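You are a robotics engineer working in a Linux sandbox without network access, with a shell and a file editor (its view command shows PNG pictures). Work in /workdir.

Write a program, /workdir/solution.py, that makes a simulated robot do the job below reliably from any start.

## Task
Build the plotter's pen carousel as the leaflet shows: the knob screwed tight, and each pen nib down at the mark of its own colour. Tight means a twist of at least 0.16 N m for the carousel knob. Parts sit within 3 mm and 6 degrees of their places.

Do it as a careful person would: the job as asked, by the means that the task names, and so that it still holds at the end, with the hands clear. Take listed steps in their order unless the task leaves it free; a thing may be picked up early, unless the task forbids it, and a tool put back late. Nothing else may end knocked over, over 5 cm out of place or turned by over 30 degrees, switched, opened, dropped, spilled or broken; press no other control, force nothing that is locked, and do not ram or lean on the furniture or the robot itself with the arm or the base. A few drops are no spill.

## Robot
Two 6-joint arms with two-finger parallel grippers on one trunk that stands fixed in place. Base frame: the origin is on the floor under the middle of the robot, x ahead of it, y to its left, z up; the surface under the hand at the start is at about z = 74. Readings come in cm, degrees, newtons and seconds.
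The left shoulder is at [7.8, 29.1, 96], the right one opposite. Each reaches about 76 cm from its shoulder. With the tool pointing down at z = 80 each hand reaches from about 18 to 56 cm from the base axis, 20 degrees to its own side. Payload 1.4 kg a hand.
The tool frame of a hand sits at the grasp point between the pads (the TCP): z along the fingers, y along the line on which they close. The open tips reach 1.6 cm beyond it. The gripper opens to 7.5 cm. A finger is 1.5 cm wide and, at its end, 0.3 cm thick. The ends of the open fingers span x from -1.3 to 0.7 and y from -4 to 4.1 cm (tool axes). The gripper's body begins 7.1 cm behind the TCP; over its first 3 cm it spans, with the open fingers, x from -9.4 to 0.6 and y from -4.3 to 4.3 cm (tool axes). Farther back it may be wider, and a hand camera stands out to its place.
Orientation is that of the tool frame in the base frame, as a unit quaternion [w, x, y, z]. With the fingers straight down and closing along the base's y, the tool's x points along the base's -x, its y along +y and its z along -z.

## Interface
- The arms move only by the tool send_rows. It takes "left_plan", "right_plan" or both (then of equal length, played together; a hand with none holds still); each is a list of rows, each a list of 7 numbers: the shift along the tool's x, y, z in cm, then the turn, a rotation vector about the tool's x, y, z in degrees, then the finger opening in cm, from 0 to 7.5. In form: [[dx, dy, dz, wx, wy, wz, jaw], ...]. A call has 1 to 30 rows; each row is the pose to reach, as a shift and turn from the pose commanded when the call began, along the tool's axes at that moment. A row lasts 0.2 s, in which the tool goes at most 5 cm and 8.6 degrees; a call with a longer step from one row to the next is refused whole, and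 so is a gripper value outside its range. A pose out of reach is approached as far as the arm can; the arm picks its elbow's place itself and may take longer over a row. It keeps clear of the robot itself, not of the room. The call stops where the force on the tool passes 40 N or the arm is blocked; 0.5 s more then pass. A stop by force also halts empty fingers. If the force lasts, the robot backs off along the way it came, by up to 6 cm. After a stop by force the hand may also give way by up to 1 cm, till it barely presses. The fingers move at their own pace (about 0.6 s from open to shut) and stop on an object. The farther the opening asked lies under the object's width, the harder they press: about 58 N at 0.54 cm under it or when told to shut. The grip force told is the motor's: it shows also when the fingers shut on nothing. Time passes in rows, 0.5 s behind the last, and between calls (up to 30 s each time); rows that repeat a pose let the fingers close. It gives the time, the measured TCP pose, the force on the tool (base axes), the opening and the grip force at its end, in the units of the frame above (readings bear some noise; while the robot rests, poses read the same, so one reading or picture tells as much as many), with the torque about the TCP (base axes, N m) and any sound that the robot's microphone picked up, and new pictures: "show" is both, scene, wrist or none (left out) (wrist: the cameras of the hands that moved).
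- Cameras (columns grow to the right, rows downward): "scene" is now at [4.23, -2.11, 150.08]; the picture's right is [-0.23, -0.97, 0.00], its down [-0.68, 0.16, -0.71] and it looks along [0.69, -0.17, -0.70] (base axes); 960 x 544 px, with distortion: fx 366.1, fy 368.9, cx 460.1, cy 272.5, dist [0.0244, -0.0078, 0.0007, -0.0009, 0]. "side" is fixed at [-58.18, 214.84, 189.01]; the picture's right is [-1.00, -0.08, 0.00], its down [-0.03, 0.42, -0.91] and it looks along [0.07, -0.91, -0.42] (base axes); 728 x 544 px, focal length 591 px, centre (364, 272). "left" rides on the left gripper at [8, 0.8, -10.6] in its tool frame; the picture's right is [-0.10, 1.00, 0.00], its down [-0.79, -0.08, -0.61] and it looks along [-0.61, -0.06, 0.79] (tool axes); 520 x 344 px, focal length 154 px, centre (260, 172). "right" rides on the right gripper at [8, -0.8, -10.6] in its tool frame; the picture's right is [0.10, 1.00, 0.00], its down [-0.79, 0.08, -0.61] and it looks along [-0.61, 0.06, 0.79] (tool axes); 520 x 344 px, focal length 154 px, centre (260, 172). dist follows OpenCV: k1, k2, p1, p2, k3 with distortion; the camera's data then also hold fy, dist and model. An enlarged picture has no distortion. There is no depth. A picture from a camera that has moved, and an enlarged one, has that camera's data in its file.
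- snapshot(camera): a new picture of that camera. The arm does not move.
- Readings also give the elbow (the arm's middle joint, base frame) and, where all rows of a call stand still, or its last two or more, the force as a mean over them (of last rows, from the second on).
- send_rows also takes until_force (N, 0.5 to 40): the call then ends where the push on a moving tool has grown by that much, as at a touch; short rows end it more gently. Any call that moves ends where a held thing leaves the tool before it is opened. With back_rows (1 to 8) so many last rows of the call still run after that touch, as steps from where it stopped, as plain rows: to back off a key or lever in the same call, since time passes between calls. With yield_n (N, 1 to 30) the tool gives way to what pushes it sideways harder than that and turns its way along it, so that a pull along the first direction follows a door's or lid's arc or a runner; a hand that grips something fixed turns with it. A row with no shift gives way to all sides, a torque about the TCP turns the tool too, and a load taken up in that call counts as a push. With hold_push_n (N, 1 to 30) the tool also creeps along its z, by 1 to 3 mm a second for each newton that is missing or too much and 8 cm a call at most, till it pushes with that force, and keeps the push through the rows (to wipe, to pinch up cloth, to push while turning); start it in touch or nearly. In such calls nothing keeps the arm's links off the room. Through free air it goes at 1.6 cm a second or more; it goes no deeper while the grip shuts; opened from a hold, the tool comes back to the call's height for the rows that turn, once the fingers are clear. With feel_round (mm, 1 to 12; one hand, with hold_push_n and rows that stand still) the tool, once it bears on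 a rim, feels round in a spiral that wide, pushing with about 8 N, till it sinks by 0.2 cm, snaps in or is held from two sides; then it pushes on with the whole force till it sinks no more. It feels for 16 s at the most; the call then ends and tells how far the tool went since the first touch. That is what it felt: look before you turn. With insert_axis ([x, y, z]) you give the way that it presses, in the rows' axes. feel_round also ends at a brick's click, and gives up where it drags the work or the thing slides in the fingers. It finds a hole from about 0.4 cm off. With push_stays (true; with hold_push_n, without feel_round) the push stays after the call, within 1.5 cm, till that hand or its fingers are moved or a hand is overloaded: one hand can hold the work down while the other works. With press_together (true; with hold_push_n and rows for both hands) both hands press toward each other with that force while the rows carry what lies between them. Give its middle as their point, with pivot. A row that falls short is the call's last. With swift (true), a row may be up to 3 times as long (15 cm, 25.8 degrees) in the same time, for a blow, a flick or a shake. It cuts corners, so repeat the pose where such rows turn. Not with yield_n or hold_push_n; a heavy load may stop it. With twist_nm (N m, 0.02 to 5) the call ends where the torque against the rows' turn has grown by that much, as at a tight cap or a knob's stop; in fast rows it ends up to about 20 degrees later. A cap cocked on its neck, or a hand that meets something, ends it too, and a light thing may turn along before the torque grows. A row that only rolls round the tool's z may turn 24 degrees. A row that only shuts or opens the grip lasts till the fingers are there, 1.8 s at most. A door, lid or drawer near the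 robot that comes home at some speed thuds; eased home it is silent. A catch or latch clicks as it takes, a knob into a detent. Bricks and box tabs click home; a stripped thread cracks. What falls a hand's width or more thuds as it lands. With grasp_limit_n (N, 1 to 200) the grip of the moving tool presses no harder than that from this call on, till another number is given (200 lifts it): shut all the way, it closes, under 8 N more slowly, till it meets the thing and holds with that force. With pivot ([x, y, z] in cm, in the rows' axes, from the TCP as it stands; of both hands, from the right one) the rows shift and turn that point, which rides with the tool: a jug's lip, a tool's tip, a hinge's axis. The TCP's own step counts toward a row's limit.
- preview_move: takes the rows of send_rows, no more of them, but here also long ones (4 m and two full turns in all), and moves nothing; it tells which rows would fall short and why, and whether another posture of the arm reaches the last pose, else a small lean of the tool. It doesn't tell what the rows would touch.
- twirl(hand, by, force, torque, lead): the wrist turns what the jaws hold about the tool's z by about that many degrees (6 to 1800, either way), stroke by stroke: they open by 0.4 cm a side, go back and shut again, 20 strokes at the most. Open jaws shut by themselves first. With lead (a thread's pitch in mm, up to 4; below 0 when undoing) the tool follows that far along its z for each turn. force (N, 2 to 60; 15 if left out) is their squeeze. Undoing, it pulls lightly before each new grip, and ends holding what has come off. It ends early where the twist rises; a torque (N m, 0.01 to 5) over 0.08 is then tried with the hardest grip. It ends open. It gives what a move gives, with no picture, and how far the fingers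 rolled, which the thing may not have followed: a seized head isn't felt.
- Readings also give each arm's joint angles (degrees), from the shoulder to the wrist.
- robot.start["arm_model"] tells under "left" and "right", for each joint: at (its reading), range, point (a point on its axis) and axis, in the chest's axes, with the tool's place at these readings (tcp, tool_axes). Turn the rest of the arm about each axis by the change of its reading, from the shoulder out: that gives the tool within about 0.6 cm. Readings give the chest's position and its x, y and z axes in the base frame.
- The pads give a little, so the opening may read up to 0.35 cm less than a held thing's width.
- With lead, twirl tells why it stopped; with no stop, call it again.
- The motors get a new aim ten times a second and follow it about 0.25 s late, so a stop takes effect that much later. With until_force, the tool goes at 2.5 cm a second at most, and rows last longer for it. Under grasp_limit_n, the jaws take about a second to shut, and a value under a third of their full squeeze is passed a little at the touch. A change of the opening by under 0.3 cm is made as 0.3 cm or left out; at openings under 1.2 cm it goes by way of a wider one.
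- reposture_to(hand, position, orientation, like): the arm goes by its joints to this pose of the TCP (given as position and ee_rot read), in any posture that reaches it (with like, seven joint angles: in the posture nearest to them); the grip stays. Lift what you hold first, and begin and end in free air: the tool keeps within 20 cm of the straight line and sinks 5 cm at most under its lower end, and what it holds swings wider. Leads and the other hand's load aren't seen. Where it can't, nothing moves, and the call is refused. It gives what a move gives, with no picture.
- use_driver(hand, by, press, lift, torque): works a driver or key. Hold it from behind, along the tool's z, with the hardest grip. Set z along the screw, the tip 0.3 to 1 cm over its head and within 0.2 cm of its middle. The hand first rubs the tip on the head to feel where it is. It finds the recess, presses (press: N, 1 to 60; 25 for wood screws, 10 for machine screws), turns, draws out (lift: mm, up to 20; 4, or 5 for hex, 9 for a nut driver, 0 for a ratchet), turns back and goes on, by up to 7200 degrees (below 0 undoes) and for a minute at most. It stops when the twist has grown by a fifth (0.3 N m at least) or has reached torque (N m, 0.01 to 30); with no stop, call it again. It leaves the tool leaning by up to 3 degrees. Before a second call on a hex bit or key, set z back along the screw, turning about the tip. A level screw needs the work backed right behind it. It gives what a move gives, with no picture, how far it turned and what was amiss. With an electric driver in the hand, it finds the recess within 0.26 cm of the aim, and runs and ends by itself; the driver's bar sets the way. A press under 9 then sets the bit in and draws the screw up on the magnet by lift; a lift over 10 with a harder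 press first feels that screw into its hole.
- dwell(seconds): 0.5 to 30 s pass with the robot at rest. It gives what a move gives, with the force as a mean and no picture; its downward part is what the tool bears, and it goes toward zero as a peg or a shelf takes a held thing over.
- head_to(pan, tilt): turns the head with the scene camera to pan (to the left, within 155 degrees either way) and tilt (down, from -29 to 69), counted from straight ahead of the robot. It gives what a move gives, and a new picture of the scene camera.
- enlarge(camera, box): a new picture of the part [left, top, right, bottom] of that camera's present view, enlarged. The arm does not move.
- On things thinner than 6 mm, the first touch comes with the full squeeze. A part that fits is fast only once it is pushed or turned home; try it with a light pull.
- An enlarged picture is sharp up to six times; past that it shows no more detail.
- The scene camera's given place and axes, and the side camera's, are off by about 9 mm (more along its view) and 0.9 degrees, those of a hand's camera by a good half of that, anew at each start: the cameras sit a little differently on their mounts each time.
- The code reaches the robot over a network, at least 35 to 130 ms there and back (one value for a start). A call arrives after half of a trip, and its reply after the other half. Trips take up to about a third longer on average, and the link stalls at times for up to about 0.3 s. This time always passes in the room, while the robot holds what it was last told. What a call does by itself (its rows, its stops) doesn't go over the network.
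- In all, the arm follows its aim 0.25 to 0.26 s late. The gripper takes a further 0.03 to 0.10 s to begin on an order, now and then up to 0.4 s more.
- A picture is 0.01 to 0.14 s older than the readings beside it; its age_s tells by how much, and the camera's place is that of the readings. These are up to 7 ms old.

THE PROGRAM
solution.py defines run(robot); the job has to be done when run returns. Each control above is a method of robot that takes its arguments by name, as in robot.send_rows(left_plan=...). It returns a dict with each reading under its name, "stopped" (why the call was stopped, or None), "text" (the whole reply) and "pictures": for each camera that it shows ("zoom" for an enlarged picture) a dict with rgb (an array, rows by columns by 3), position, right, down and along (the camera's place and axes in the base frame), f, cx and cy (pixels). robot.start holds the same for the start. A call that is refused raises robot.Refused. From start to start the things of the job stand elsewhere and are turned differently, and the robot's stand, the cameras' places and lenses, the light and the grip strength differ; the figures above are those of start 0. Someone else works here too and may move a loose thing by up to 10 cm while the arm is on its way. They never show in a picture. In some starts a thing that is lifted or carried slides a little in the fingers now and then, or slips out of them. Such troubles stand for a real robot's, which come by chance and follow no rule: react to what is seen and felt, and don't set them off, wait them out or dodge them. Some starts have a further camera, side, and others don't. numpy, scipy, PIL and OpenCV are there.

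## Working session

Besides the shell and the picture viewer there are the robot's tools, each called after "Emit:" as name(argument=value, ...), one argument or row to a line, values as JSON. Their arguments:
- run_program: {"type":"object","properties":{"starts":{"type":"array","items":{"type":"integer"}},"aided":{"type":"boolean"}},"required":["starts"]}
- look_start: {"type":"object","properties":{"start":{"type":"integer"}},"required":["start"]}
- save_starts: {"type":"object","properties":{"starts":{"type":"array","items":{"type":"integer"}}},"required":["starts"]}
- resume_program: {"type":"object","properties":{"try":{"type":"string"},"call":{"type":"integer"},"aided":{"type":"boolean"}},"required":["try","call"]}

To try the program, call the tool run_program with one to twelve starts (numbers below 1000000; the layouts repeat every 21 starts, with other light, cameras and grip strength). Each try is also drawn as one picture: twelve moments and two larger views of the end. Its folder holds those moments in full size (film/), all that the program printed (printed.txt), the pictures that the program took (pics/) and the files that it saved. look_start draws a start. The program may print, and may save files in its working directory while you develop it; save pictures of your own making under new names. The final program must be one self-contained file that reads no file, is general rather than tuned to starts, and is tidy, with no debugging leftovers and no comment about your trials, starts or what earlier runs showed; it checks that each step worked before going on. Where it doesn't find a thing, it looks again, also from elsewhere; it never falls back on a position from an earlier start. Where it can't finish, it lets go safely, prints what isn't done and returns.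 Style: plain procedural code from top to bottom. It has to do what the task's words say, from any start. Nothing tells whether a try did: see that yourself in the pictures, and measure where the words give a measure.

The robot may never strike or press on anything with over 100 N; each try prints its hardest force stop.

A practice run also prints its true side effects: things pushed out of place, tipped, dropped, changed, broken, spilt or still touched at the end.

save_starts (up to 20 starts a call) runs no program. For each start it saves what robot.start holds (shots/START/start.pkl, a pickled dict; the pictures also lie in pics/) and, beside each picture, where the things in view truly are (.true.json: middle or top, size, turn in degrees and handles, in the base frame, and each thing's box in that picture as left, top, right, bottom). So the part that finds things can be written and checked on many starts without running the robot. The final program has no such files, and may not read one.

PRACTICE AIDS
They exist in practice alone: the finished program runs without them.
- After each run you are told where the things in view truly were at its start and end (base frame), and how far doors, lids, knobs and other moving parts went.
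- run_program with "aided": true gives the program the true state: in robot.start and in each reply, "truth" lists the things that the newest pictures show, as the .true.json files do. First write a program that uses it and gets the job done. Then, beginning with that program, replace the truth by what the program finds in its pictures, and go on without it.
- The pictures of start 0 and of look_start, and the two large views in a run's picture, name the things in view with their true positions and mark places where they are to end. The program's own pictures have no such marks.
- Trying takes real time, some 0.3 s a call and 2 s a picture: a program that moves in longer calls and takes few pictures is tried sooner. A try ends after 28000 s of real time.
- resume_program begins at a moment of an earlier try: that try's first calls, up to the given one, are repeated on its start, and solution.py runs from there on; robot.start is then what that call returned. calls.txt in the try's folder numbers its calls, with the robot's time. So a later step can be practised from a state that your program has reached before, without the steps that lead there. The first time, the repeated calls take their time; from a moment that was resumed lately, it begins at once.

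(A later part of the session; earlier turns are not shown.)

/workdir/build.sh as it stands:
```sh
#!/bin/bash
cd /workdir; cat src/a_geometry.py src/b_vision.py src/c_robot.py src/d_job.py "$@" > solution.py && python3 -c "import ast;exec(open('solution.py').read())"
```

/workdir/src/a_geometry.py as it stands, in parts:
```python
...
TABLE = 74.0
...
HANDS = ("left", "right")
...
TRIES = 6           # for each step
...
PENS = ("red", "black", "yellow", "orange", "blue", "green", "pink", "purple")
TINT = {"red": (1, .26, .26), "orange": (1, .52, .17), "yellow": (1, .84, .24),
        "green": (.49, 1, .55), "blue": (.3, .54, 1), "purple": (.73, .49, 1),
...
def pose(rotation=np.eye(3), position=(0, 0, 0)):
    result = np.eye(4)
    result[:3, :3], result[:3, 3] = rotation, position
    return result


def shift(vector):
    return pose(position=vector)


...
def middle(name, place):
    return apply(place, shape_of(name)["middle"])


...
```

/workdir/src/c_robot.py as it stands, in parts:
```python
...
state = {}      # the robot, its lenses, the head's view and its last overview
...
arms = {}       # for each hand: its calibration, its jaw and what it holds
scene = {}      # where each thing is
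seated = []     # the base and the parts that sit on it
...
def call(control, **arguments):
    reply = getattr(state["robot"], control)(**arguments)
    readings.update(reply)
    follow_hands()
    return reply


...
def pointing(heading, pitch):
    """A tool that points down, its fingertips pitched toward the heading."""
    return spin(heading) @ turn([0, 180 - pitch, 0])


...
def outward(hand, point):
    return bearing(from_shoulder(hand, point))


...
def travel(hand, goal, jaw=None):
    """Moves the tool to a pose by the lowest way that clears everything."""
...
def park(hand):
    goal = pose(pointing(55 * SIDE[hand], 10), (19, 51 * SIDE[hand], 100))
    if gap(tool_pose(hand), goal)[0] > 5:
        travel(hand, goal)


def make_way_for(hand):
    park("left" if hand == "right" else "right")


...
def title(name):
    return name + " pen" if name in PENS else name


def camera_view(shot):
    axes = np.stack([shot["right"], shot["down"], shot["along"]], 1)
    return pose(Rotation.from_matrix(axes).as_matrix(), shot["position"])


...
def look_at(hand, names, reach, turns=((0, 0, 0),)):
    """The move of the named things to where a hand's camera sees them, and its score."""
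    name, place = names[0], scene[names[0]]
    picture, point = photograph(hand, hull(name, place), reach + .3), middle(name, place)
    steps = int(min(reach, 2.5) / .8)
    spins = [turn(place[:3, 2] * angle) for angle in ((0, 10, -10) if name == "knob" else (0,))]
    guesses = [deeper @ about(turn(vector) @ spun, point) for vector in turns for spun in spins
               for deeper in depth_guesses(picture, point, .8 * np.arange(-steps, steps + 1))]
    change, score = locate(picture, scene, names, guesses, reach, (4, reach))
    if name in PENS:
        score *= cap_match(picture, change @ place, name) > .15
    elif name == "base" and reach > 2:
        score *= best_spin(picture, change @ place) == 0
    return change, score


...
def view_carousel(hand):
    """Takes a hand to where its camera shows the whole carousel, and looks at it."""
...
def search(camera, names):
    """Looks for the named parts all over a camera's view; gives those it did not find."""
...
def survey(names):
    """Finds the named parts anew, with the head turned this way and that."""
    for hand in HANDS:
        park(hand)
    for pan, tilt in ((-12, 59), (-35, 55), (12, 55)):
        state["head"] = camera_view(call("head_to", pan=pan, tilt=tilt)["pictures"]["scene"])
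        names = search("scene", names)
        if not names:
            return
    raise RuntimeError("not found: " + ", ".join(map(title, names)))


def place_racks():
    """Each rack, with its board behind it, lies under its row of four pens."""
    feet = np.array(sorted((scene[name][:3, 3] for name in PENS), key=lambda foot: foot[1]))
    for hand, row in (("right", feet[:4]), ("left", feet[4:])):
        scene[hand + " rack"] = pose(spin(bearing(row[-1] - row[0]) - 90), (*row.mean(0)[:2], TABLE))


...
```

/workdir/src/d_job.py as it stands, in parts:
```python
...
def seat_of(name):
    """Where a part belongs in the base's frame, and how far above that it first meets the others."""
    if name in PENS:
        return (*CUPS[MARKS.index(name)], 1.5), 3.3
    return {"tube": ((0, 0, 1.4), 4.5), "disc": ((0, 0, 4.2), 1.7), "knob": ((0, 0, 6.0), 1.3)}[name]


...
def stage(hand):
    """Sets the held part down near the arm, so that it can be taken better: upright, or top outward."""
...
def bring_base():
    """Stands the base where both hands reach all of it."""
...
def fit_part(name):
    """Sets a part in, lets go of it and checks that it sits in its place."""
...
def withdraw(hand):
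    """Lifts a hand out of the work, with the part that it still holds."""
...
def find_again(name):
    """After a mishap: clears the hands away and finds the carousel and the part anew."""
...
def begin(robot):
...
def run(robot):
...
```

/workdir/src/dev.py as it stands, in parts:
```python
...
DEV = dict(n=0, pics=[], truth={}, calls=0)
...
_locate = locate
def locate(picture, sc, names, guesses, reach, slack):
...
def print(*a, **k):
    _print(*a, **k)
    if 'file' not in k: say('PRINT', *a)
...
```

```bash
cd /workdir && cat src/d_job.py src/dev.py st.py lg
```

```text
# ----------------------------------------------------- taking and putting down

def seat_of(name):
    """Where a part belongs in the base's frame, and how far above that it first meets the others."""
    if name in PENS:
        return (*CUPS[MARKS.index(name)], 1.5), 3.3
    return {"tube": ((0, 0, 1.4), 4.5), "disc": ((0, 0, 4.2), 1.7), "knob": ((0, 0, 6.0), 1.3)}[name]


def wide(name):
    """The jaw's opening for going round a part."""
    return min(7.5, shape_of(name)["width"] + (1.6 if name in PENS else 2.6))


def grips(hand, name):
    return abs(readings[hand + "_opening"] - shape_of(name)["width"]) < .55


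def lean_of(hold):
    """The tool's pitch at which a held part stands upright."""
    return np.degrees(np.arctan2(-hold[0, 2], -hold[2, 2]))


def grasp_pose(name, rotation):
    """The tool's pose, turned as little as may be from a rotation, with its fingers square to a part."""
    place, closing = scene[name], rotation[:, 1]
    if name == "base":
        across = max((place[:3, :3] @ spin(90 * i)[:, 0] for i in range(4)), key=closing.dot)
    else:
        across = closing - place[:3, 2] * (closing @ place[:3, 2])
    rotation = swing(closing, across / norm(across)) @ rotation
    goal = pose(rotation, apply(place, (0, 0, shape_of(name)["grip"])) - rotation @ PAD)
    tips = apply(goal, finger_points(wide(name)))
    return rise(max(0, hull(name, place)[:, 2].min() + .2 - tips[:, 2].min())) @ goal


def can_fit(hand, name, lean):
    """Whether the arm could set a part in that it holds at this lean."""
    if name == "base":
        return True
    if abs(lean) > (3 if name == "knob" else 65):
        return False
    point = apply(scene["base"], seat_of(name)[0]) + UP * shape_of(name)["grip"]
    goals = (pose(pointing(outward(hand, point) + off, lean), point) for off in (0, -40, 40))
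    return any(reachable(hand, goal) and reachable(hand, rise(8) @ goal) for goal in goals)


def plan_grasp(name, hands):
    """The hand and the tool's rotation that take a part with the most room."""
    point, options = middle(name, scene[name]), []
    for hand in hands:
        for heading in outward(hand, point) + np.arange(-84, 85, 6):
            for pitch in range(-30, 51, 5):
                rotation = pointing(heading, pitch)
                goal = grasp_pose(name, rotation)
                if (between(rotation[:, 1], goal[:3, 1]) < (4 if name == "base" else 28)
                        and reachable(hand, goal) and reachable(hand, rise(7) @ goal)):
                    lean = lean_of(inv(goal) @ scene[name])
                    merit = (min(room_for(hand, goal, wide(name), [name]), 2.2) + .6 * can_fit(hand, name, lean)
                             - .004 * aside(hand, goal) - .015 * abs(lean - (0 if name == "knob" else 20)))
                    options.append((merit, hand, goal[:3, :3]))
    if not options:
        raise RuntimeError(f"the {title(name)} is out of reach")
    return max(options, key=lambda option: option[0])[1:]


def sight(hand, name, reach):
    if name == "base":
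        sight_base(hand, reach)
    else:
        sight_part(hand, name, reach)


def reach_for(name):
    """Brings a hand's open fingers round a part, by eye; gives the hand."""
    hand, rotation = plan_grasp(name, HANDS)
    make_way_for(hand)
    travel(hand, rise(6) @ grasp_pose(name, rotation), 7.5)
    sight(hand, name, 2.2)
    if not reachable(hand, rise(6) @ grasp_pose(name, rotation)):
        rotation = plan_grasp(name, [hand])[1]
        travel(hand, rise(6) @ grasp_pose(name, rotation))
        sight(hand, name, 2.2)
    settle(hand, rise(2.8) @ grasp_pose(name, rotation), jaw=wide(name), stride=1.5)
    sight(hand, name, .7)
    settle(hand, rise(2.6) @ grasp_pose(name, rotation))
    settle(hand, grasp_pose(name, rotation), stride=1.5)
    return hand


def take(name):
    """Grips a part and lifts it clear; gives the hand that holds it."""
    hand = reach_for(name)
    set_jaw(hand, 0, grasp_limit_n=45 if name == "base" else 30)
    if not grips(hand, name):
        raise RuntimeError(f"the fingers missed the {title(name)}")
    hold = inv(tool_pose(hand)) @ scene[name]
    arms[hand].update(held=name, hold=shift([0, -apply(hold, (0, 0, shape_of(name)["grip"]))[1], 0]) @ hold)
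    way = scene[name][:3, 2] * 4.6 if name in PENS and scene[name][2, 2] > .9 else UP * 2
    move(hand, shift(way) @ tool_pose(hand), stride=1)
    sight_part(hand, name, .8)
    return hand


def holder(name):
    return next((hand for hand in HANDS if arms[hand]["held"] == name), None)


def plan_put(hand, places, height):
    """Of several poses for the held part, the one that suits the arm best, if any does."""
    arm, options = arms[hand], []
    for place in places:
        goal = place @ inv(arm["hold"])
        if reachable(hand, goal) and reachable(hand, rise(height) @ goal):
            room = room_for(hand, goal, shape_of(arm["held"])["width"] + 1, [arm["held"], "base"])
            if room > .55:
                options.append((min(room, 1.8) - .01 * aside(hand, goal), place))
    return max(options, key=lambda option: option[0])[1] if options else None


def all_round(position, step=6):
    return [pose(spin(angle), position) for angle in range(0, 360, step)]


def let_go(hand):
    """Opens the fingers a little and lifts them off what they held."""
    arms[hand]["held"] = None
    set_jaw(hand, min(7.5, readings[hand + "_opening"] + 1.3))
    move(hand, rise(3.5) @ tool_pose(hand), stride=1.5)


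def set_down(hand, place):
    """Lowers the held part until it bears on the table, and lets go."""
    arm = arms[hand]
    travel(hand, rise(2) @ place @ inv(arm["hold"]))
    sight_part(hand, arm["held"], .8)
    settle(hand, rise(1) @ place @ inv(arm["hold"]))
    glide(hand, [rise(-.8) @ place @ inv(arm["hold"])], stride=.3, until_force=8)
    let_go(hand)


def stage(hand):
    """Sets the held part down near the arm, so that it can be taken better: upright, or top outward."""
    arm, options = arms[hand], []
    name, hold = arm["held"], arm["hold"]
    spot = free_spot((33, 30 * SIDE[hand]), 6, [name])
    away = np.array([*polar(1, outward(hand, spot)), 0])
    for heading in outward(hand, spot) + np.arange(-110, 111, 10):
        for pitch in [np.clip(lean_of(hold), -30, 47), *range(-30, 48, 7)]:
            place = pose(pointing(heading, pitch)) @ hold
            if place[2, 2] > .99:
                place = pose(swing(place[:3, 2], UP)) @ place
            place = shift(spot - (*middle(name, place)[:2], hull(name, place)[:, 2].min())) @ place
            goal, tilt = place @ inv(hold), between(place[:3, 2], UP)
            if reachable(hand, goal) and reachable(hand, rise(4) @ goal):
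                stands = tilt < 30 and name not in PENS
                merit = 200 - tilt if stands else -abs(tilt - 90) - .3 * between(place[:3, 2], away)
                room = room_for(hand, goal, wide(name), [name])
                options.append((merit + 20 * min(room, 1.5) - .02 * aside(hand, goal), place))
    if not options:
        raise RuntimeError(f"the {title(name)} cannot be set down")
    place = max(options, key=lambda option: option[0])[1]
    set_down(hand, place)
    scene[name] = place


# ------------------------------------------------------------------ the job

def bring_base():
    """Stands the base where both hands reach all of it."""
    spot = free_spot((35, -6), 8, ["base"])
    hand = holder("base") or take("base")
    place = plan_put(hand, all_round(spot), 2)
    if place is None:
        raise RuntimeError("the base cannot be brought nearer")
    set_down(hand, place)
    sight_base(hand, 1.5)


def misfit(name):
    """How far a part lies beside its seat, how far above it, and how far it leans."""
    away = scene[name][:3, 3] - apply(scene["base"], seat_of(name)[0])
    return norm(away[:2]), away[2], between(scene[name][:3, 2], UP)


def is_seated(name, slack=.25):
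    beside, above, lean = misfit(name)
    return beside < slack + .1 and abs(above) < slack and lean < 5


def look_again(hand, name):
    """Looks at the carousel and at a part by it; gives the part's misfit."""
    sight_base(hand, .6)
    sight_part(hand, name, .6)
    return misfit(name)


def over_seat(hand, seat, height):
    """The tool's pose that holds its part at a height over a seat."""
    return rise(height) @ scene["base"] @ seat @ inv(arms[hand]["hold"])


def plan_seat(hand):
    """The seat, turned as suits the arm best, for the held part; None if it has to be taken anew."""
    name = arms[hand]["held"]
    if name == "knob" and abs(lean_of(arms[hand]["hold"])) > 4:
        return None
    seats = all_round(seat_of(name)[0], 90 if name == "disc" else 6)
    place = plan_put(hand, [scene["base"] @ seat for seat in seats], approach(name))
    return None if place is None else inv(scene["base"]) @ place


def approach(name):
    """The height over its seat at which a part is clear of all else on the carousel."""
    return seat_of(name)[1] + (4.8 if name in PENS else 2.8)


def line_up(hand, seat):
    """Brings the held part exactly over its seat, by eye."""
    name = arms[hand]["held"]
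    height = seat_of(name)[1] + .4
    for _ in range(6):
        settle(hand, over_seat(hand, seat, height), stride=1.5)
        beside, above, lean = look_again(hand, name)
        twist = gap(scene[name], scene["base"] @ seat)[1] if name == "disc" else 0
        if beside < .08 and abs(above - height) < .25 and max(lean, twist) < 1.2:
            return


def lower(hand, seat):
    """Lowers the held part by stages; tells whether it went all the way."""
    name = arms[hand]["held"]
    entry, last = seat_of(name)[1], misfit(name)[1]
    end, force = (.8 if name == "knob" else 0), 8
    for _ in range(8):
        height = entry - .9 if last > entry - .4 else last - 1.9
        glide(hand, [over_seat(hand, seat, max(height, end - .2))], stride=.4, until_force=force)
        above = look_again(hand, name)[1]
        if above < end + .15:
            return True
        if above > last - .25:
            if force > 20 or (force > 8 and above > entry - .6):
                return False
            force += 7
        last = above
    return False


def insert(name):
    """Takes a part, anew if need be, and lowers it into its seat; gives the hand, which still grips it."""
    for _ in range(5):
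        hand = holder(name) or take(name)
        seat = plan_seat(hand)
        if seat is not None:
            break
        stage(hand)
    else:
        raise RuntimeError(f"no grip was found that suits the {title(name)}")
    travel(hand, over_seat(hand, seat, approach(name)))
    sight_base(hand, 2)
    sight_part(hand, name, .8)
    settle(hand, over_seat(hand, seat, approach(name)))
    for _ in range(3):
        line_up(hand, seat)
        if lower(hand, seat):
            return hand
        move(hand, rise(seat_of(name)[1] + .6 - misfit(name)[1]) @ tool_pose(hand), stride=.6)
        look_again(hand, name)
    raise RuntimeError(f"the {title(name)} does not go in")


def on_stud():
    beside, above, lean = misfit("knob")
    return beside < .35 and above < 1.1 and lean < 5


def tighten(hand):
    """Screws the knob down its stud until the twist has reached the torque."""
    arms[hand]["held"] = None
    for _ in range(7):
        reply = call("twirl", hand=hand, by=720, lead=1.25, force=15, torque=KNOB_TORQUE)
        arms[hand]["jaw"] = readings[hand + "_opening"]
        above = look_again(hand, "knob")[1]
        if not on_stud():
            raise RuntimeError("the knob came off its stud")
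        if "rose to the torque" in (reply["stopped"] or "") and above < .15:
            return
        heading = bearing(tool_pose(hand)[:3, 1]) - 90
        settle(hand, grasp_pose("knob", pointing(heading, 0)), stride=1)
    raise RuntimeError("the knob does not come tight")


def fit_part(name):
    """Sets a part in, lets go of it and checks that it sits in its place."""
    if name == "knob":
        hand = reach_for(name) if on_stud() and not holder(name) else insert(name)
        tighten(hand)
    elif is_seated(name) and not holder(name):
        return
    else:
        hand = insert(name)
    let_go(hand)
    look_again(hand, name)
    if not is_seated(name):
        raise RuntimeError(f"the {title(name)} does not sit in its place")


def withdraw(hand):
    """Lifts a hand out of the work, with the part that it still holds."""
    arm = arms[hand]
    if arm["held"] and not grips(hand, arm["held"]):
        arm["held"] = None
    if not arm["held"]:
        set_jaw(hand, min(7.5, readings[hand + "_opening"] + 1.3))
    if tool_pose(hand)[2, 3] < TABLE + 18:
        glide(hand, [within_reach(hand, rise(3) @ tool_pose(hand))], stride=1)


def find_again(name):
    """After a mishap: clears the hands away and finds the carousel and the part anew."""
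    for hand in HANDS:
        withdraw(hand)
    if holder("base"):
        return
    survey(["base"])
    free = [hand for hand in HANDS if not arms[hand]["held"]]
    for hand in free:
        view_carousel(hand)
    if name == "base" or holder(name):
        return
    scene[name] = scene["base"] @ shift(seat_of(name)[0])
    change, score = look_at(free[-1], [name], 1.6)
    scene[name] = change @ scene[name]
    if score < .45 or misfit(name)[0] > 1:
        survey([name])


def do_step(name):
    """Does one step of the leaflet, trying again after a mishap."""
    for attempt in range(TRIES):
        try:
            if attempt:
                find_again(name)
            if name == "base":
                for hand in HANDS if not attempt else ():
                    view_carousel(hand)
                bring_base()
            else:
                fit_part(name)
                seated.append(name)
            return
        except (RuntimeError, state["robot"].Refused) as trouble:
            print(f"{title(name)}: {trouble}")
    raise RuntimeError(f"the {title(name)} could not be set in place")


def begin(robot):
    state.update(robot=robot, lenses={})
    for record in (readings, arms, scene, seated):
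        record.clear()
    readings.update(robot.start)
    seated.append("base")
    for camera in ("scene",) + HANDS:
        shot = robot.start["pictures"][camera]
        state["lenses"][camera] = prepare(shot, camera_view(shot))
    for hand in HANDS:
        arms[hand] = {"mount": inv(read_pose(hand)) @ state["lenses"][hand]["view"], "calibrated": False,
                      "offset": np.zeros(3), "twist": np.eye(3), "jaw": 7.5, "held": None, "hold": None}


def run(robot):
    begin(robot)
    survey(("base", "disc") + PENS + ("knob", "tube"))
    place_racks()
    for name in ("base", "tube", "disc", "knob") + PENS:
        do_step(name)
    for hand in HANDS:
        park(hand)

# ======================= development harness (not part of the final program)
import pickle, time, traceback
from PIL import Image
np.set_printoptions(precision=2, suppress=True, linewidth=200)
DEV = dict(n=0, pics=[], truth={}, calls=0)
TN = {'base': 'carousel base', 'disc': 'guide disc', 'tube': 'spacer tube', 'knob': 'carousel knob'}
def say(*a):
    __import__('builtins').print(*a, file=open('log.txt', 'a'))
_call = call
def call(control, **a):
    before = {h: read_pose(h) for h in HANDS}
    r = _call(control, **a); DEV['calls'] += 1
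    for t in r.get('truth') or []: DEV['truth'][t['name']] = t
    if control not in ('enlarge', 'head_to', 'snapshot'):
        for h in HANDS:
            if h + '_plan' in a or a.get('hand') == h:
                rows = a.get(h + '_plan'); T = tool_pose(h); e = ''
                if rows:
                    g = before[h] @ pose(turn(rows[-1][3:6]), rows[-1][:3])
                    e = f"n{len(rows)} d{g[:3,3]-before[h][:3,3]} err{read_pose(h)[:3,3]-g[:3,3]} {gap(g,read_pose(h))[1]:.1f}"
                say(f"  #{DEV['calls']} {r['clock']:.0f}s {h[0]}", T[:3, 3].round(1), e, 'F', np.round(r[h + '_wrist_force']), 'Tz', r[h + '_wrist_torque'][2], 'jaw', r[h + '_opening'], round(r[h + '_gripper_force']),
                    {k: v for k, v in a.items() if not k.endswith('_plan')} or '', r['stopped'] or '')
                if r['stopped'] or control != 'send_rows' or 'hold_push_n' in a or 'sound' in r['text'].lower() or 'hear' in r['text'].lower():
                    say('    TEXT', ' | '.join(l for l in r['text'].split('\n') if not l.startswith(('left_', 'right_', 'chest', 'head p', 'clock')))[:500])
    return r
_prepare = prepare
def prepare(shot, view):
    p = _prepare(shot, view); p['raw'] = {k: shot[k] for k in ('rgb', 'f', 'cx', 'cy')}; return p
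_locate = locate
def locate(picture, sc, names, guesses, reach, slack):
    ch, score = _locate(picture, sc, names, guesses, reach, slack); DEV['n'] += 1
    new = moved(sc, names, ch); n = names[0]; m = middle(n, new[n])
    t = DEV['truth'].get(TN.get(n, n + ' carousel pen'))
    say(f"  L{DEV['n']} {n} {score:.2f} g{len(guesses)} at", m, 'moved', m - middle(n, sc[n]), turn_vector(ch[:3, :3]).round(1), f"tilt {between(new[n][:3,2],UP):.1f}",
        f"true {t['centre']} y{t['yaw']} t{t['tilt']}" if t else '')
    im = picture['raw']['rgb'].copy()
    pts, px, nr = visible_edges(picture, new, names)
    if len(pts) > 3:
        off, w = nearest_edges(picture, px, nr, 1)
        for p, o, ww in zip(px, off, w): cv2.circle(im, (int((p[0]-.5)*16), int((p[1]-.5)*16)), 14, (0, 255, 0) if abs(o) < 1 and ww > .3 else (255, 0, 0), -1, cv2.LINE_AA, 4)
    Image.fromarray(im).save(f"L{DEV['n']:03d}_{n}.jpg", quality=80)
    if im.shape[1] < 600:
        DEV['pics'].append(dict(id=DEV['n'], png=cv2.imencode('.jpg', picture['raw']['rgb'], [1, 96])[1], shot={k: picture['raw'][k] for k in ('f', 'cx', 'cy')}, view=picture['view'], free=cv2.imencode('.png', picture['free'])[1], before=dict(sc), scene=new, names=names, score=score,
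                                seated=list(seated), held=[a['held'] for a in arms.values()], tools={h: tool_pose(h) for h in HANDS}))
    return ch, score
def traced(name):
    f = globals()[name]
    def g(*a, **k):
        say(f"{name}", *[x for x in a if isinstance(x, (str, int, float))]); r = f(*a, **k)
        if name == 'plan_grasp':
            T = grasp_pose(a[0], r[1]); say('   ->', r[0], 'heading', round(bearing(T[:3, 1]) - 90), 'outward', round(outward(r[0], T[:3, 3])), 'lean', round(lean_of(inv(T) @ scene[a[0]])), 'room', round(room_for(r[0], T, wide(a[0]), [a[0]]), 1))
        if name in ('view_carousel', 'line_up'): say('   -> offset', arms[a[0]]['offset'], 'twist', turn_vector(arms[a[0]]['twist']))
        if name == 'take': H = arms[r]['hold']; say('   -> grip point', apply(H, (0, 0, shape_of(a[0])['grip'])), 'lean', round(lean_of(H), 1), 'side', round(np.degrees(H[1, 2]), 1))
        return r
    globals()[name] = g
for _n in 'survey calibrate_camera view_carousel plan_grasp take set_down insert line_up lower let_go stage tighten find_again do_step'.split(): traced(_n)
_misfit = look_again
def look_again(hand, name):
    r = _misfit(hand, name); say('    misfit', name, np.array(r)); return r
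_print = print
def print(*a, **k):
    _print(*a, **k)
    if 'file' not in k: say('PRINT', *a)
_run = run
def run(robot):
    t0 = time.time()
    try: _run(robot)
    except Exception as e:
        say(traceback.format_exc()); print('EXC', repr(e)[:200])
    say('clock', readings['clock'], 'real', round(time.time() - t0), 'cpu', round(time.process_time()))
    pickle.dump(DEV['pics'], open('fits.pkl', 'wb'))
import re,sys,glob,collections,numpy as np
# summary of a run's logs
for d in sorted(glob.glob(f'runs/{sys.argv[1]}*')):
    L=open(d+'/log.txt').read().split('\n'); step=None; C=collections.OrderedDict(); low=[]
    for l in L:
        w=l.split()
        if not w: continue
        if w[0]=='do_step': step=w[1]; C[step]=collections.Counter(); ph=None
        if step is None: continue
        if w[0] in('take','stage','line_up','lower','find_again','tighten','let_go'): C[step][w[0]]+=1; ph=w[0]
        if w[0]=='misfit': C[step]['m_'+str(ph)]+=1
        m=re.match(r'  L(\d+) (\w+) ([\d.]+) g(\d+)',l)
        if m and ph!='find_again' and float(m[3])<.48: low.append(f'{m[1]}{m[2][:3]}:{m[3][1:]}')
        m=re.search(r' F \[([^\]]*)\]',l)
        if m:
            f=np.linalg.norm([float(x) for x in m[1].split()]); C[step]['F']=max(C[step]['F'],round(f))
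    print(d[5:],L[-2],'|',' '.join(f"{k[:3]}:{c['m_line_up']}/{c['m_lower']}F{c['F']}"+''.join(f"[{t[:4]}{c[t]}]" for t,n in(('take',1),('lower',1),('find_again',0)) if c[t]>n) for k,c in C.items()))
    if low: print('    low',' '.join(low[:25]))
#!/bin/bash
# lg run-glob start-pattern nlines [grep-filter]
f=$(ls -d /workdir/runs/$1*| head -1)/log.txt
sed -n "/$2/,\$p" $f | grep -E "${4:-.}" | head -${3:-60} | sed -E 's/ true \[[^]]*\]//; s/  */ /g; s/\[ /[/g; s/ \]/]/g; s/right joints allow[^|]*\| //; s/left joints allow[^|]*\| //' | cut -c1-${W:-190}
```

```bash
cd /workdir && python3 - <<'E'
import re
p='src/c_robot.py'; s=open(p).read()
s=s.replace('''    change, score = locate(picture, scene, names, guesses, reach, (4, reach))
    if name in PENS:''','''    change, score = locate(picture, scene, names, guesses, reach, (4, reach))
    if .2 < score < .62:
        change, score = polish(picture, scene, names, change, score)
    if name in PENS:''')
s=s.replace('''    """Finds the named parts anew, with the head turned this way and that."""
    for hand in HANDS:
        park(hand)
    for pan, tilt in ((-12, 59), (-35, 55), (12, 55)):
        state["head"] = camera_view(call("head_to", pan=pan, tilt=tilt)["pictures"]["scene"])
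        names = search("scene", names)
        if not names:
            return
    raise''','''    """Finds the named parts anew: with the head turned this way and that, then with the hands' cameras."""
    for hand in HANDS:
        park(hand)
    for pan, tilt in ((-12, 59), (-35, 55), (12, 55)):
        state["head"] = camera_view(call("head_to", pan=pan, tilt=tilt)["pictures"]["scene"])
        names = search("scene", names)
        if not names:
            return
    for hand, y in (("right", -12), ("right", -38), ("left", 10)):
        if not arms[hand]["held"]:
            make_way_for(hand)
            point = np.array([34, y, TABLE + 24])
            travel(hand, pose(pointing(outward(hand, point), 38), point), 7.5)
            names = search(hand, names)
            if not names:
                return
    raise''')
open(p,'w').write(s)

p='src/d_job.py'; s=open(p).read()
i=s.index('def do_step'); j=s.index('def begin')
s=s[:i]+'''def find_parts():
    """Finds all the parts with the head, and checks each hand's readings against the base."""
    survey(("base", "disc") + PENS + ("knob", "tube"))
    place_racks()
    for hand in HANDS:
        view_carousel(hand)


def do_step(name, lost=False):
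    """Does one step of the leaflet, trying again after a mishap."""
    for _ in range(TRIES):
        try:
            if lost:
                find_again(name)
            if name == "base":
                bring_base()
            else:
                fit_part(name)
                seated.append(name)
            return
        except (RuntimeError, state["robot"].Refused) as trouble:
            print(f"{title(name)}: {trouble}; looking again")
            lost = True
    raise RuntimeError(f"the {title(name)} could not be set in place")


def check_pens():
    """Looks at the finished carousel from either side; gives the pens that are not seen in their cups."""
    doubtful = list(PENS)
    for hand in HANDS[::-1]:
        if doubtful:
            view_carousel(hand)
        for name in list(doubtful):
            scene[name] = scene["base"] @ shift(seat_of(name)[0])
            change, score = look_at(hand, [name], .6)
            if score > .33 and norm(middle(name, change @ scene[name]) - middle(name, scene[name])) < .5:
                doubtful.remove(name)
    return doubtful


def clear_away(hand):
    """Sets down what a hand still holds and takes it out of the way."""
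    try:
        withdraw(hand)
        if arms[hand]["held"]:
            stage(hand)
        park(hand)
    except (RuntimeError, state["robot"].Refused) as trouble:
        print(f"The {hand} hand could not be cleared away: {trouble}")


'''+s[j:]
i=s.index('def run(robot)')
s=s[:i]+'''def run(robot):
    begin(robot)
    try:
        find_parts()
        for name in STEPS:
            do_step(name)
        for name in check_pens():
            seated.remove(name)
            do_step(name, lost=True)
        print("The carousel is built.")
    except (RuntimeError, robot.Refused) as trouble:
        print(f"Stopped: {trouble}.")
        print("Not done:", ", ".join(title(name) for name in STEPS if name not in seated) or "the last check")
    for hand in HANDS:
        clear_away(hand)
'''
open(p,'w').write(s)

p='src/a_geometry.py'; s=open(p).read()
s=s.replace('''TINT = {''','''STEPS = ("base", "tube", "disc", "knob") + PENS
TINT = {''')
open(p,'w').write(s)

p='src/dev.py'; s=open(p).read()
s=s.replace('''    ch, score = _locate(picture, sc, names, guesses, reach, slack); DEV['n'] += 1
''','''    return record(picture, sc, names, *_locate(picture, sc, names, guesses, reach, slack), f"g{len(guesses)}")
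_polish = polish
def polish(picture, sc, names, ch, score):
    ch2, score2 = _polish(picture, sc, names, ch, score)
    return record(picture, sc, names, ch2, score2, 'polished') if score2 > score else (ch, score)
def record(picture, sc, names, ch, score, tag):
    DEV['n'] += 1
''').replace('''{score:.2f} g{len(guesses)} at''','''{score:.2f} {tag} at''').replace("find_again do_step'","find_again do_step check_pens clear_away search'")
open(p,'w').write(s)
E
./build.sh src/dev.py && nproc && free -g | head -2 && du -sh runs && df -h /workdir | tail -1
```

```text
2
               total        used        free      shared  buff/cache   available
Mem:               3           0           3           0           0           3
871M	runs
/dev/vda        252G  2.4G   79G   3% /
```

Emit:
run_program(
  starts=[1,2,5,6,7,8,9,10,11,12,13,16],
  aided=true,
)

```text
start 1: the program ran to its end; ended at 1307 s after 771 calls; force stops 4, the hardest at 46 N; side effects: none; picture: runs/012_start1/film.png
truly, at the start (base frame, cm): carousel base middle [53.1, -7.4, 77.6], turned -102.0 degrees; spacer tube middle [63.8, -33.6, 76.2], turned 115.0 degrees; guide disc middle [59.3, 25.0, 75.7], turned 107.0 degrees; black carousel pen middle [48.1, 16.8, 79.2], turned -94.0 degrees; red carousel pen middle [48.3, -34.8, 79.2], turned -85.0 degrees; orange carousel pen middle [49.0, -43.5, 79.2], turned -85.0 degrees; yellow carousel pen middle [48.8, 25.6, 79.2], turned -94.0 degrees; green carousel pen middle [47.7, 12.4, 79.2], turned -94.0 degrees; blue carousel pen middle [47.9, -30.4, 79.2], turned -85.0 degrees; purple carousel pen middle [48.4, 21.2, 79.2], turned -94.0 degrees; pink carousel pen middle [48.6, -39.2, 79.2], turned -85.0 degrees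; carousel knob middle [55.3, -49.9, 75.2], turned 55.0 degrees; carousel disc board middle [54.6, 18.5, 76.6], turned -94.0 degrees; carousel knob board middle [54.8, -36.4, 76.6], turned -85.0 degrees; small yellow t-shirt middle [34.6, 50.8, 77.5], its own corners (two of the hem, then the upper outer ends) [[26.9, 50.1, 74.5], [34.1, 51.1, 74.5], [39.7, 40.7, 74.5], [29.2, 58.3, 74.5]], the middle of its top edge [43.1, 48.4, 74.9], 21% lying open; shirt tote middle [45.2, 49.5, 77.0], turned -90.0 degrees
truly, at the end (base frame, cm): carousel base middle [34.0, -7.2, 77.6], turned -49.0 degrees; spacer tube middle [34.1, -7.2, 76.8], turned -177.0 degrees; guide disc middle [34.0, -7.2, 79.1], turned 41.0 degrees; black carousel pen middle [32.1, -11.1, 78.8], turned -175.0 degrees; red carousel pen middle [35.4, -11.4, 78.8], turned -54.0 degrees; orange carousel pen middle [37.9, -9.1, 78.8], turned 63.0 degrees; yellow carousel pen middle [38.2, -5.8, 78.8], turned -150.0 degrees; green carousel pen middle [36.0, -3.3, 78.8], turned -135.0 degrees; blue carousel pen middle [32.6, -3.1, 78.8], turned -57.0 degrees; purple carousel pen middle [30.1, -5.3, 78.8], turned -137.0 degrees; pink carousel pen middle [29.9, -8.6, 78.8], turned -40.0 degrees; carousel knob middle [34.0, -7.2, 81.2], turned 116.0 degrees; small yellow t-shirt middle [34.6, 50.8, 77.5], its own corners (two of the hem, then the upper outer ends) [[26.9, 50.1, 74.5], [34.1, 51.1, 74.5], [39.7, 40.7, 74.5], [29.2, 58.3, 74.5]], the middle of its top edge [43.1, 48.4, 74.9], 21% lying open; shirt tote middle [45.2, 49.5, 77.0], turned -90.0 degrees; small green t-shirt middle [55.6, 50.3, 77.6], its own corners (two of the hem, then the upper outer ends) [[53.8, 49.4, 76.5], [55.9, 48.8,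 74.5], [57.5, 56.3, 74.5], [58.0, 39.8, 75.2]], the middle of its top edge [61.8, 49.9, 74.5], 20% lying open; carousel knob board middle [54.8, -36.4, 76.6], turned -85.0 degrees
base: the right hand did not get there: stopped in row 1 (right hand): the held thing left the tool; the commanded pose is now the measured one; looking again
base: the right hand did not get there: stopped in row 6 (right hand): the held thing left the tool; the commanded pose is now the measured one; looking again
knob: the right hand did not get there: stopped in row 2 (right hand): the force on the tool passed its limit at 46 N (the readings are from after the stop); the commanded pose is now the measured one; looking again
knob: the right hand did not get there: stopped in row 2 (right hand): the force on the tool passed its limit at 41 N (the readings are from after the stop); the commanded pose is now the measured one; looking again
knob: the right hand did not get there: stopped in row 2 (right hand): the force on the tool passed its limit at 46 N (the readings are from after the stop); the commanded pose is now the measured one; looking again
knob: the right hand did not get there: stopped in row 2 (right hand): the force on the tool passed its limit at 41 N (the readings are from after the stop); the commanded pose is now the measured one; looking again
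orange pen: the right hand did not get there: stopped in row 9 (right hand): the held thing left the tool; the commanded pose is now the measured one; looking again
orange pen: not found: orange pen; looking again
orange pen: the left hand did not get there: it fell short; looking again
The carousel is built.

start 2: the program ran to its end; ended at 847 s after 533 calls; force stops 0; side effects: none; picture: runs/012_start2/film.png
truly, at the start (base frame, cm): carousel base middle [52.8, -8.9, 77.6], turned -93.0 degrees; spacer tube middle [62.4, -48.8, 76.0], turned -63.0 degrees; guide disc middle [60.6, 13.8, 75.7], turned -27.0 degrees; black carousel pen middle [46.1, 16.3, 79.2], turned -95.0 degrees; red carousel pen middle [48.5, -37.0, 79.2], turned -85.0 degrees; orange carousel pen middle [49.3, -45.8, 79.2], turned -85.0 degrees; yellow carousel pen middle [46.9, 25.0, 79.2], turned -95.0 degrees; green carousel pen middle [45.6, 11.9, 79.2], turned -95.0 degrees; blue carousel pen middle [48.1, -32.7, 79.2], turned -85.0 degrees; purple carousel pen middle [46.5, 20.7, 79.2], turned -95.0 degrees; pink carousel pen middle [48.9, -41.4, 79.2], turned -85.0 degrees; carousel knob middle [60.8, -42.1, 76.0], turned -27.0 degrees; carousel disc board middle [52.6, 17.9, 76.6], turned -95.0 degrees; carousel knob board middle [55.0, -38.6, 76.6], turned -85.0 degrees; small yellow t-shirt middle [34.6, 50.8, 77.5], its own corners (two of the hem, then the upper outer ends) [[26.9, 50.1, 74.5], [34.1, 51.1, 74.5], [39.7, 40.7, 74.5], [29.2, 58.3, 74.5]], the middle of its top edge [43.1, 48.4, 74.9], 21% lying open; shirt tote middle [45.2, 49.5, 77.0], turned -90.0 degrees
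truly, at the end (base frame, cm): carousel base middle [36.0, -8.2, 77.6], turned -50.0 degrees; spacer tube middle [36.1, -8.3, 76.8], turned 28.0 degrees; guide disc middle [36.0, -8.2, 79.1], turned -50.0 degrees; black carousel pen middle [34.0, -12.1, 78.8], turned -102.0 degrees; red carousel pen middle [37.3, -12.4, 78.8], turned -55.0 degrees; orange carousel pen middle [39.9, -10.2, 78.8], turned -10.0 degrees; yellow carousel pen middle [40.2, -6.9, 78.8], turned -163.0 degrees; green carousel pen middle [38.0, -4.4, 78.8], turned -113.0 degrees; blue carousel pen middle [34.7, -4.0, 78.8], turned -52.0 degrees; purple carousel pen middle [32.2, -6.2, 78.8], turned -141.0 degrees; pink carousel pen middle [31.9, -9.5, 78.8], turned -36.0 degrees; carousel knob middle [36.0, -8.2, 81.2], turned -21.0 degrees; small yellow t-shirt middle [34.6, 50.8, 77.5], its own corners (two of the hem, then the upper outer ends) [[26.9, 50.1, 74.5], [34.1, 51.1, 74.5], [39.7, 40.7, 74.5], [29.2, 58.3, 74.5]], the middle of its top edge [43.1, 48.4, 74.9], 21% lying open; shirt tote middle [45.2, 49.5, 77.0], turned -90.0 degrees; small green t-shirt middle [55.6, 50.3, 77.6], its own corners (two of the hem, then the upper outer ends) [[53.8, 49.4, 76.5], [55.9, 48.8, 74.5], [57.5, 56.3, 74.5], [58.0, 39.8, 75.2]], the middle of its top edge [61.8, 49.9, 74.5], 20% lying open; carousel knob board middle [55.0, -38.7, 76.6], turned -85.0 degrees
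base: the right hand did not get there: stopped in row 6 (right hand): the held thing left the tool; the commanded pose is now the measured one; looking again
blue pen: the right hand did not get there: stopped in row 6 (right hand): the held thing left the tool; the commanded pose is now the measured one; looking again
The carousel is built.

start 5: the program ran to its end; ended at 866 s after 527 calls; force stops 0; side effects: none; picture: runs/012_start5/film.png
truly, at the start (base frame, cm): carousel base middle [51.8, -16.2, 77.6], turned -102.0 degrees; spacer tube middle [53.4, -42.8, 76.2], turned -54.0 degrees; guide disc middle [56.0, 8.9, 75.7], turned -103.0 degrees; black carousel pen middle [47.1, 10.7, 79.2], turned -94.0 degrees; red carousel pen middle [45.6, -39.5, 79.2], turned -80.0 degrees; orange carousel pen middle [47.2, -48.1, 79.2], turned -80.0 degrees; yellow carousel pen middle [47.7, 19.5, 79.2], turned -94.0 degrees; green carousel pen middle [46.8, 6.4, 79.2], turned -94.0 degrees; blue carousel pen middle [44.8, -35.2, 79.2], turned -80.0 degrees; purple carousel pen middle [47.4, 15.1, 79.2], turned -94.0 degrees; pink carousel pen middle [46.4, -43.8, 79.2], turned -80.0 degrees; carousel knob middle [61.6, -46.9, 76.0], turned 116.0 degrees; small yellow t-shirt middle [34.7, 45.8, 77.5], its own corners (two of the hem, then the upper outer ends) [[26.9, 45.1, 74.5], [34.1, 46.1, 74.5], [39.7, 35.7, 74.5], [29.3, 53.3, 74.5]], the middle of its top edge [43.2, 43.4, 74.9], 21% lying open; carousel knob board middle [52.3, -40.5, 76.6], turned -80.0 degrees; shirt tote middle [45.2, 44.5, 77.0], turned -90.0 degrees; small green t-shirt middle [55.6, 45.2, 77.6], its own corners (two of the hem, then the upper outer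 ends) [[53.8, 44.4, 76.5], [55.9, 43.8, 74.5], [57.5, 51.3, 74.5], [58.0, 34.8, 75.2]], the middle of its top edge [61.8, 44.9, 74.5], 20% lying open
truly, at the end (base frame, cm): carousel base middle [34.7, -7.2, 77.6], turned -56.0 degrees; spacer tube middle [34.8, -7.1, 76.8], turned -4.0 degrees; guide disc middle [34.7, -7.2, 79.1], turned -146.0 degrees; black carousel pen middle [32.3, -10.9, 78.8], turned -105.0 degrees; red carousel pen middle [35.6, -11.6, 78.8], turned -52.0 degrees; orange carousel pen middle [38.4, -9.7, 78.8], turned 9.0 degrees; yellow carousel pen middle [39.0, -6.4, 78.8], turned -89.0 degrees; green carousel pen middle [37.1, -3.6, 78.8], turned -107.0 degrees; blue carousel pen middle [33.9, -2.9, 78.8], turned 0.0 degrees; purple carousel pen middle [31.1, -4.8, 78.8], turned -141.0 degrees; pink carousel pen middle [30.4, -8.0, 78.8], turned -17.0 degrees; carousel knob middle [34.7, -7.2, 81.2], turned -176.0 degrees; small yellow t-shirt middle [34.7, 45.8, 77.5], its own corners (two of the hem, then the upper outer ends) [[26.9, 45.1, 74.5], [34.1, 46.1, 74.5], [39.7, 35.7, 74.5], [29.3, 53.3, 74.5]], the middle of its top edge [43.2, 43.4, 74.9], 21% lying open; shirt tote middle [45.2, 44.5, 77.0], turned -90.0 degrees; carousel knob board middle [52.3, -40.5, 76.6], turned -80.0 degrees; small green t-shirt middle [55.6, 45.2, 77.6], its own corners (two of the hem, then the upper outer ends) [[53.8, 44.4, 76.5], [55.9, 43.8, 74.5], [57.5, 51.3, 74.5], [58.0, 34.8, 75.2]], the middle of its top edge [61.8, 44.9, 74.5], 20% lying open
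tube: the tube is not where it was; looking again
The carousel is built.

start 6: the program ran to its end; ended at 208 s after 123 calls; force stops 0; side effects: pc spacer is still touched; picture: runs/012_start6/film.png
truly, at the start (base frame, cm): carousel base middle [58.1, -14.5, 77.6], turned -95.0 degrees; spacer tube middle [68.8, -37.2, 75.9], turned 3.0 degrees; guide disc middle [61.6, 12.1, 75.7], turned -74.0 degrees; black carousel pen middle [52.0, 15.8, 79.2], turned -90.0 degrees; red carousel pen middle [51.7, -34.5, 79.2], turned -86.0 degrees; orange carousel pen middle [52.3, -43.2, 79.2], turned -86.0 degrees; yellow carousel pen middle [52.0, 24.6, 79.2], turned -90.0 degrees; green carousel pen middle [52.0, 11.4, 79.2], turned -90.0 degrees; blue carousel pen middle [51.4, -30.1, 79.2], turned -86.0 degrees; purple carousel pen middle [52.0, 20.2, 79.2], turned -90.0 degrees; pink carousel pen middle [52.0, -38.9, 79.2], turned -86.0 degrees; carousel knob middle [61.8, -44.3, 76.0], turned 15.0 degrees; carousel disc board middle [58.4, 18.0, 76.6], turned -90.0 degrees; carousel knob board middle [58.2, -36.2, 76.6], turned -86.0 degrees; small yellow t-shirt middle [39.6, 50.8, 77.5], its own corners (two of the hem, then the upper outer ends) [[31.9, 50.1, 74.5], [39.1, 51.1, 74.5], [44.7, 40.7, 74.5], [34.2, 58.3, 74.5]], the middle of its top edge [48.1, 48.4, 74.9], 21% lying open; shirt tote middle [50.2, 49.5, 77.0], turned -90.0 degrees
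truly, at the end (base frame, cm): carousel base middle [35.8, -6.3, 77.6], turned -48.0 degrees; spacer tube middle [32.1, -32.4, 82.8], turned 15.0 degrees; guide disc middle [61.6, 12.1, 75.7], turned -74.0 degrees; black carousel pen middle [52.0, 15.8, 79.2], turned -90.0 degrees; red carousel pen middle [51.7, -34.5, 79.2], turned -86.0 degrees; orange carousel pen middle [52.3, -43.2, 79.2], turned -86.0 degrees; yellow carousel pen middle [52.0, 24.6, 79.2], turned -90.0 degrees; green carousel pen middle [52.0, 11.4, 79.2], turned -90.0 degrees; blue carousel pen middle [51.4, -30.1, 79.2], turned -86.0 degrees; purple carousel pen middle [52.0, 20.2, 79.2], turned -90.0 degrees; pink carousel pen middle [52.0, -38.9, 79.2], turned -86.0 degrees; carousel knob middle [61.7, -44.3, 76.0], turned 15.0 degrees; carousel knob board middle [58.2, -36.2, 76.6], turned -86.0 degrees; small yellow t-shirt middle [39.6, 50.8, 77.5], its own corners (two of the hem, then the upper outer ends) [[31.9, 50.1, 74.5], [39.1, 51.1, 74.5], [44.7, 40.7, 74.5], [34.2, 58.3, 74.5]], the middle of its top edge [48.1, 48.4, 74.9], 21% lying open; shirt tote middle [50.2, 49.5, 77.0], turned -90.0 degrees
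tube: the tube is not where it was; looking again
tube: the right hand did not get there: it fell short; looking again
tube: the right hand did not get there: it fell short; looking again
tube: the right hand did not get there: it fell short; looking again
tube: the right hand did not get there: it fell short; looking again
tube: the right hand did not get there: it fell short; looking again
Stopped: the tube could not be set in place.
Not done: tube, disc, knob, red pen, black pen, yellow pen, orange pen, blue pen, green pen, pink pen, purple pen
The right hand could not be cleared away: the right hand did not get there: it fell short

start 7: the program ran to its end; ended at 814 s after 437 calls; force stops 0; side effects: none; picture: runs/012_start7/film.png
truly, at the start (base frame, cm): carousel base middle [52.8, -22.6, 77.6], turned -73.0 degrees; spacer tube middle [58.0, -41.4, 76.2], turned 143.0 degrees; guide disc middle [58.8, 18.3, 75.7], turned 2.0 degrees; black carousel pen middle [48.6, 5.8, 79.2], turned -85.0 degrees; red carousel pen middle [47.1, -48.1, 79.2], turned -85.0 degrees; orange carousel pen middle [47.9, -56.9, 79.2], turned -85.0 degrees; yellow carousel pen middle [47.8, 14.6, 79.2], turned -85.0 degrees; green carousel pen middle [49.0, 1.5, 79.2], turned -85.0 degrees; blue carousel pen middle [46.7, -43.7, 79.2], turned -85.0 degrees; purple carousel pen middle [48.2, 10.2, 79.2], turned -85.0 degrees; pink carousel pen middle [47.5, -52.5, 79.2], turned -85.0 degrees; carousel knob middle [61.8, -53.1, 76.0], turned 80.0 degrees; carousel disc board middle [54.8, 8.6, 76.6], turned -85.0 degrees; carousel knob board middle [53.6, -49.7, 76.6], turned -85.0 degrees; small yellow t-shirt middle [34.7, 40.8, 77.5], its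 own corners (two of the hem, then the upper outer ends) [[26.9, 40.1, 74.5], [34.1, 41.1, 74.5], [39.7, 30.7, 74.5], [29.3, 48.3, 74.5]], the middle of its top edge [43.2, 38.4, 74.9], 21% lying open; shirt tote middle [45.2, 39.5, 77.0], turned -90.0 degrees
truly, at the end (base frame, cm): carousel base middle [34.6, -8.2, 77.6], turned -63.0 degrees; spacer tube middle [34.6, -8.2, 76.8], turned -176.0 degrees; guide disc middle [34.7, -8.2, 79.1], turned -63.0 degrees; black carousel pen middle [31.8, -11.6, 78.8], turned -80.0 degrees; red carousel pen middle [35.0, -12.5, 78.8], turned -76.0 degrees; orange carousel pen middle [38.0, -11.0, 78.8], turned 4.0 degrees; yellow carousel pen middle [39.0, -7.8, 78.8], turned -92.0 degrees; green carousel pen middle [32.3, -31.0, 74.9], turned -90.0 degrees; blue carousel pen middle [34.3, -3.9, 78.8], turned -4.0 degrees; purple carousel pen middle [48.2, 10.2, 79.2], turned -85.0 degrees; pink carousel pen middle [47.5, -52.5, 79.2], turned -85.0 degrees; carousel knob middle [34.6, -8.2, 81.2], turned 159.0 degrees; small yellow t-shirt middle [34.7, 40.8, 77.5], its own corners (two of the hem, then the upper outer ends) [[26.9, 40.1, 74.5], [34.1, 41.1, 74.5], [39.7, 30.7, 74.5], [29.3, 48.3, 74.5]], the middle of its top edge [43.2, 38.4, 74.9], 21% lying open; shirt tote middle [45.2, 39.5, 77.0], turned -90.0 degrees; carousel knob board middle [53.6, -49.7, 76.6], turned -85.0 degrees; small green t-shirt middle [55.6, 40.2, 77.6], its own corners (two of the hem, then the upper outer ends) [[53.8, 39.4, 76.5], [55.9, 38.8, 74.5], [57.5, 46.3, 74.5], [58.0, 29.8, 75.2]], the middle of its top edge [61.8, 39.9, 74.5], 20% lying open
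green pen: the base is not where it was; looking again
green pen: the right hand did not get there: it fell short; looking again
green pen: the right hand did not get there: it fell short; looking again
green pen: the left hand did not get there: it fell short; looking again
green pen: the right hand did not get there: it fell short; looking again
green pen: the left hand did not get there: it fell short; looking again
Stopped: the green pen could not be set in place.
Not done: green pen, pink pen, purple pen

start 8: the program ran to its end; ended at 767 s after 534 calls; force stops 0; side effects: none; picture: runs/012_start8/film.png
truly, at the start (base frame, cm): carousel base middle [52.2, -19.0, 77.6], turned -90.0 degrees; spacer tube middle [58.6, -49.9, 76.2], turned 68.0 degrees; guide disc middle [58.0, -0.2, 75.7], turned -60.0 degrees; black carousel pen middle [47.6, 6.8, 79.2], turned -91.0 degrees; red carousel pen middle [48.4, -47.5, 79.2], turned -104.0 degrees; orange carousel pen middle [46.3, -56.0, 79.2], turned -104.0 degrees; yellow carousel pen middle [47.7, 15.6, 79.2], turned -91.0 degrees; green carousel pen middle [47.5, 2.4, 79.2], turned -91.0 degrees; blue carousel pen middle [49.4, -43.2, 79.2], turned -104.0 degrees; purple carousel pen middle [47.7, 11.2, 79.2], turned -91.0 degrees; pink carousel pen middle [47.4, -51.7, 79.2], turned -104.0 degrees; carousel knob middle [59.3, -58.6, 76.0], turned 33.0 degrees; carousel disc board middle [54.0, 8.9, 76.6], turned -91.0 degrees; carousel knob board middle [54.1, -51.1, 76.6], turned -104.0 degrees; small yellow t-shirt middle [34.7, 40.8, 77.5], its own corners (two of the hem, then the upper outer ends) [[26.9, 40.1, 74.5], [34.1, 41.1, 74.5], [39.7, 30.7, 74.5], [29.3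, 48.3, 74.5]], the middle of its top edge [43.2, 38.4, 74.9], 21% lying open; shirt tote middle [45.2, 39.5, 77.0], turned -90.0 degrees
truly, at the end (base frame, cm): carousel base middle [35.6, -4.7, 77.6], turned -48.0 degrees; spacer tube middle [35.7, -4.7, 76.8], turned -177.0 degrees; guide disc middle [35.6, -4.7, 79.1], turned -48.0 degrees; black carousel pen middle [33.7, -8.7, 78.8], turned -168.0 degrees; red carousel pen middle [37.1, -8.9, 78.8], turned -40.0 degrees; orange carousel pen middle [39.6, -6.7, 78.8], turned 0.0 degrees; yellow carousel pen middle [39.7, -3.3, 78.8], turned -129.0 degrees; green carousel pen middle [37.5, -0.8, 78.8], turned -74.0 degrees; blue carousel pen middle [34.2, -0.6, 78.8], turned -63.0 degrees; purple carousel pen middle [31.7, -2.9, 78.8], turned -117.0 degrees; pink carousel pen middle [31.5, -6.2, 78.8], turned -32.0 degrees; carousel knob middle [35.6, -4.7, 81.2], turned 61.0 degrees; small yellow t-shirt middle [34.7, 40.8, 77.5], its own corners (two of the hem, then the upper outer ends) [[26.9, 40.1, 74.5], [34.1, 41.1, 74.5], [39.7, 30.7, 74.5], [29.3, 48.3, 74.5]], the middle of its top edge [43.2, 38.4, 74.9], 21% lying open; shirt tote middle [45.2, 39.5, 77.0], turned -90.0 degrees; carousel knob board middle [54.1, -51.1, 76.6], turned -104.0 degrees; small green t-shirt middle [55.6, 40.2, 77.6], its own corners (two of the hem, then the upper outer ends) [[53.8, 39.4, 76.5], [55.9, 38.8, 74.5], [57.5, 46.3, 74.5], [58.0, 29.8, 75.2]], the middle of its top edge [61.8, 39.9, 74.5], 20% lying open
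The carousel is built.

start 9: the program ran to its end; ended at 832 s after 507 calls; force stops 0; side effects: none; picture: runs/012_start9/film.png
truly, at the start (base frame, cm): carousel base middle [53.1, -21.5, 77.6], turned -78.0 degrees; spacer tube middle [63.4, -55.6, 75.9], turned 82.0 degrees; guide disc middle [63.5, 5.8, 75.6], turned 90.0 degrees; black carousel pen middle [47.0, 5.8, 79.2], turned -90.0 degrees; red carousel pen middle [47.9, -45.5, 79.2], turned -102.0 degrees; orange carousel pen middle [46.0, -54.1, 79.2], turned -102.0 degrees; yellow carousel pen middle [47.0, 14.6, 79.2], turned -90.0 degrees; green carousel pen middle [47.0, 1.4, 79.2], turned -90.0 degrees; blue carousel pen middle [48.8, -41.2, 79.2], turned -102.0 degrees; purple carousel pen middle [47.0, 10.2, 79.2], turned -90.0 degrees; pink carousel pen middle [47.0, -49.8, 79.2], turned -102.0 degrees; carousel knob middle [53.9, -50.3, 76.0], turned 143.0 degrees; carousel knob board middle [53.7, -49.1, 76.6], turned -102.0 degrees; carousel disc board middle [53.4, 8.0, 76.6], turned -90.0 degrees; small yellow t-shirt middle [34.7, 40.8, 77.5], its own corners (two of the hem, then the upper outer ends) [[26.9, 40.1, 74.5], [34.1, 41.1, 74.5], [39.7, 30.7, 74.5], [29.3, 48.3, 74.5]], the middle of its top edge [43.2, 38.4, 74.9], 21% lying open; shirt tote middle [45.2, 39.5, 77.0], turned -90.0 degrees
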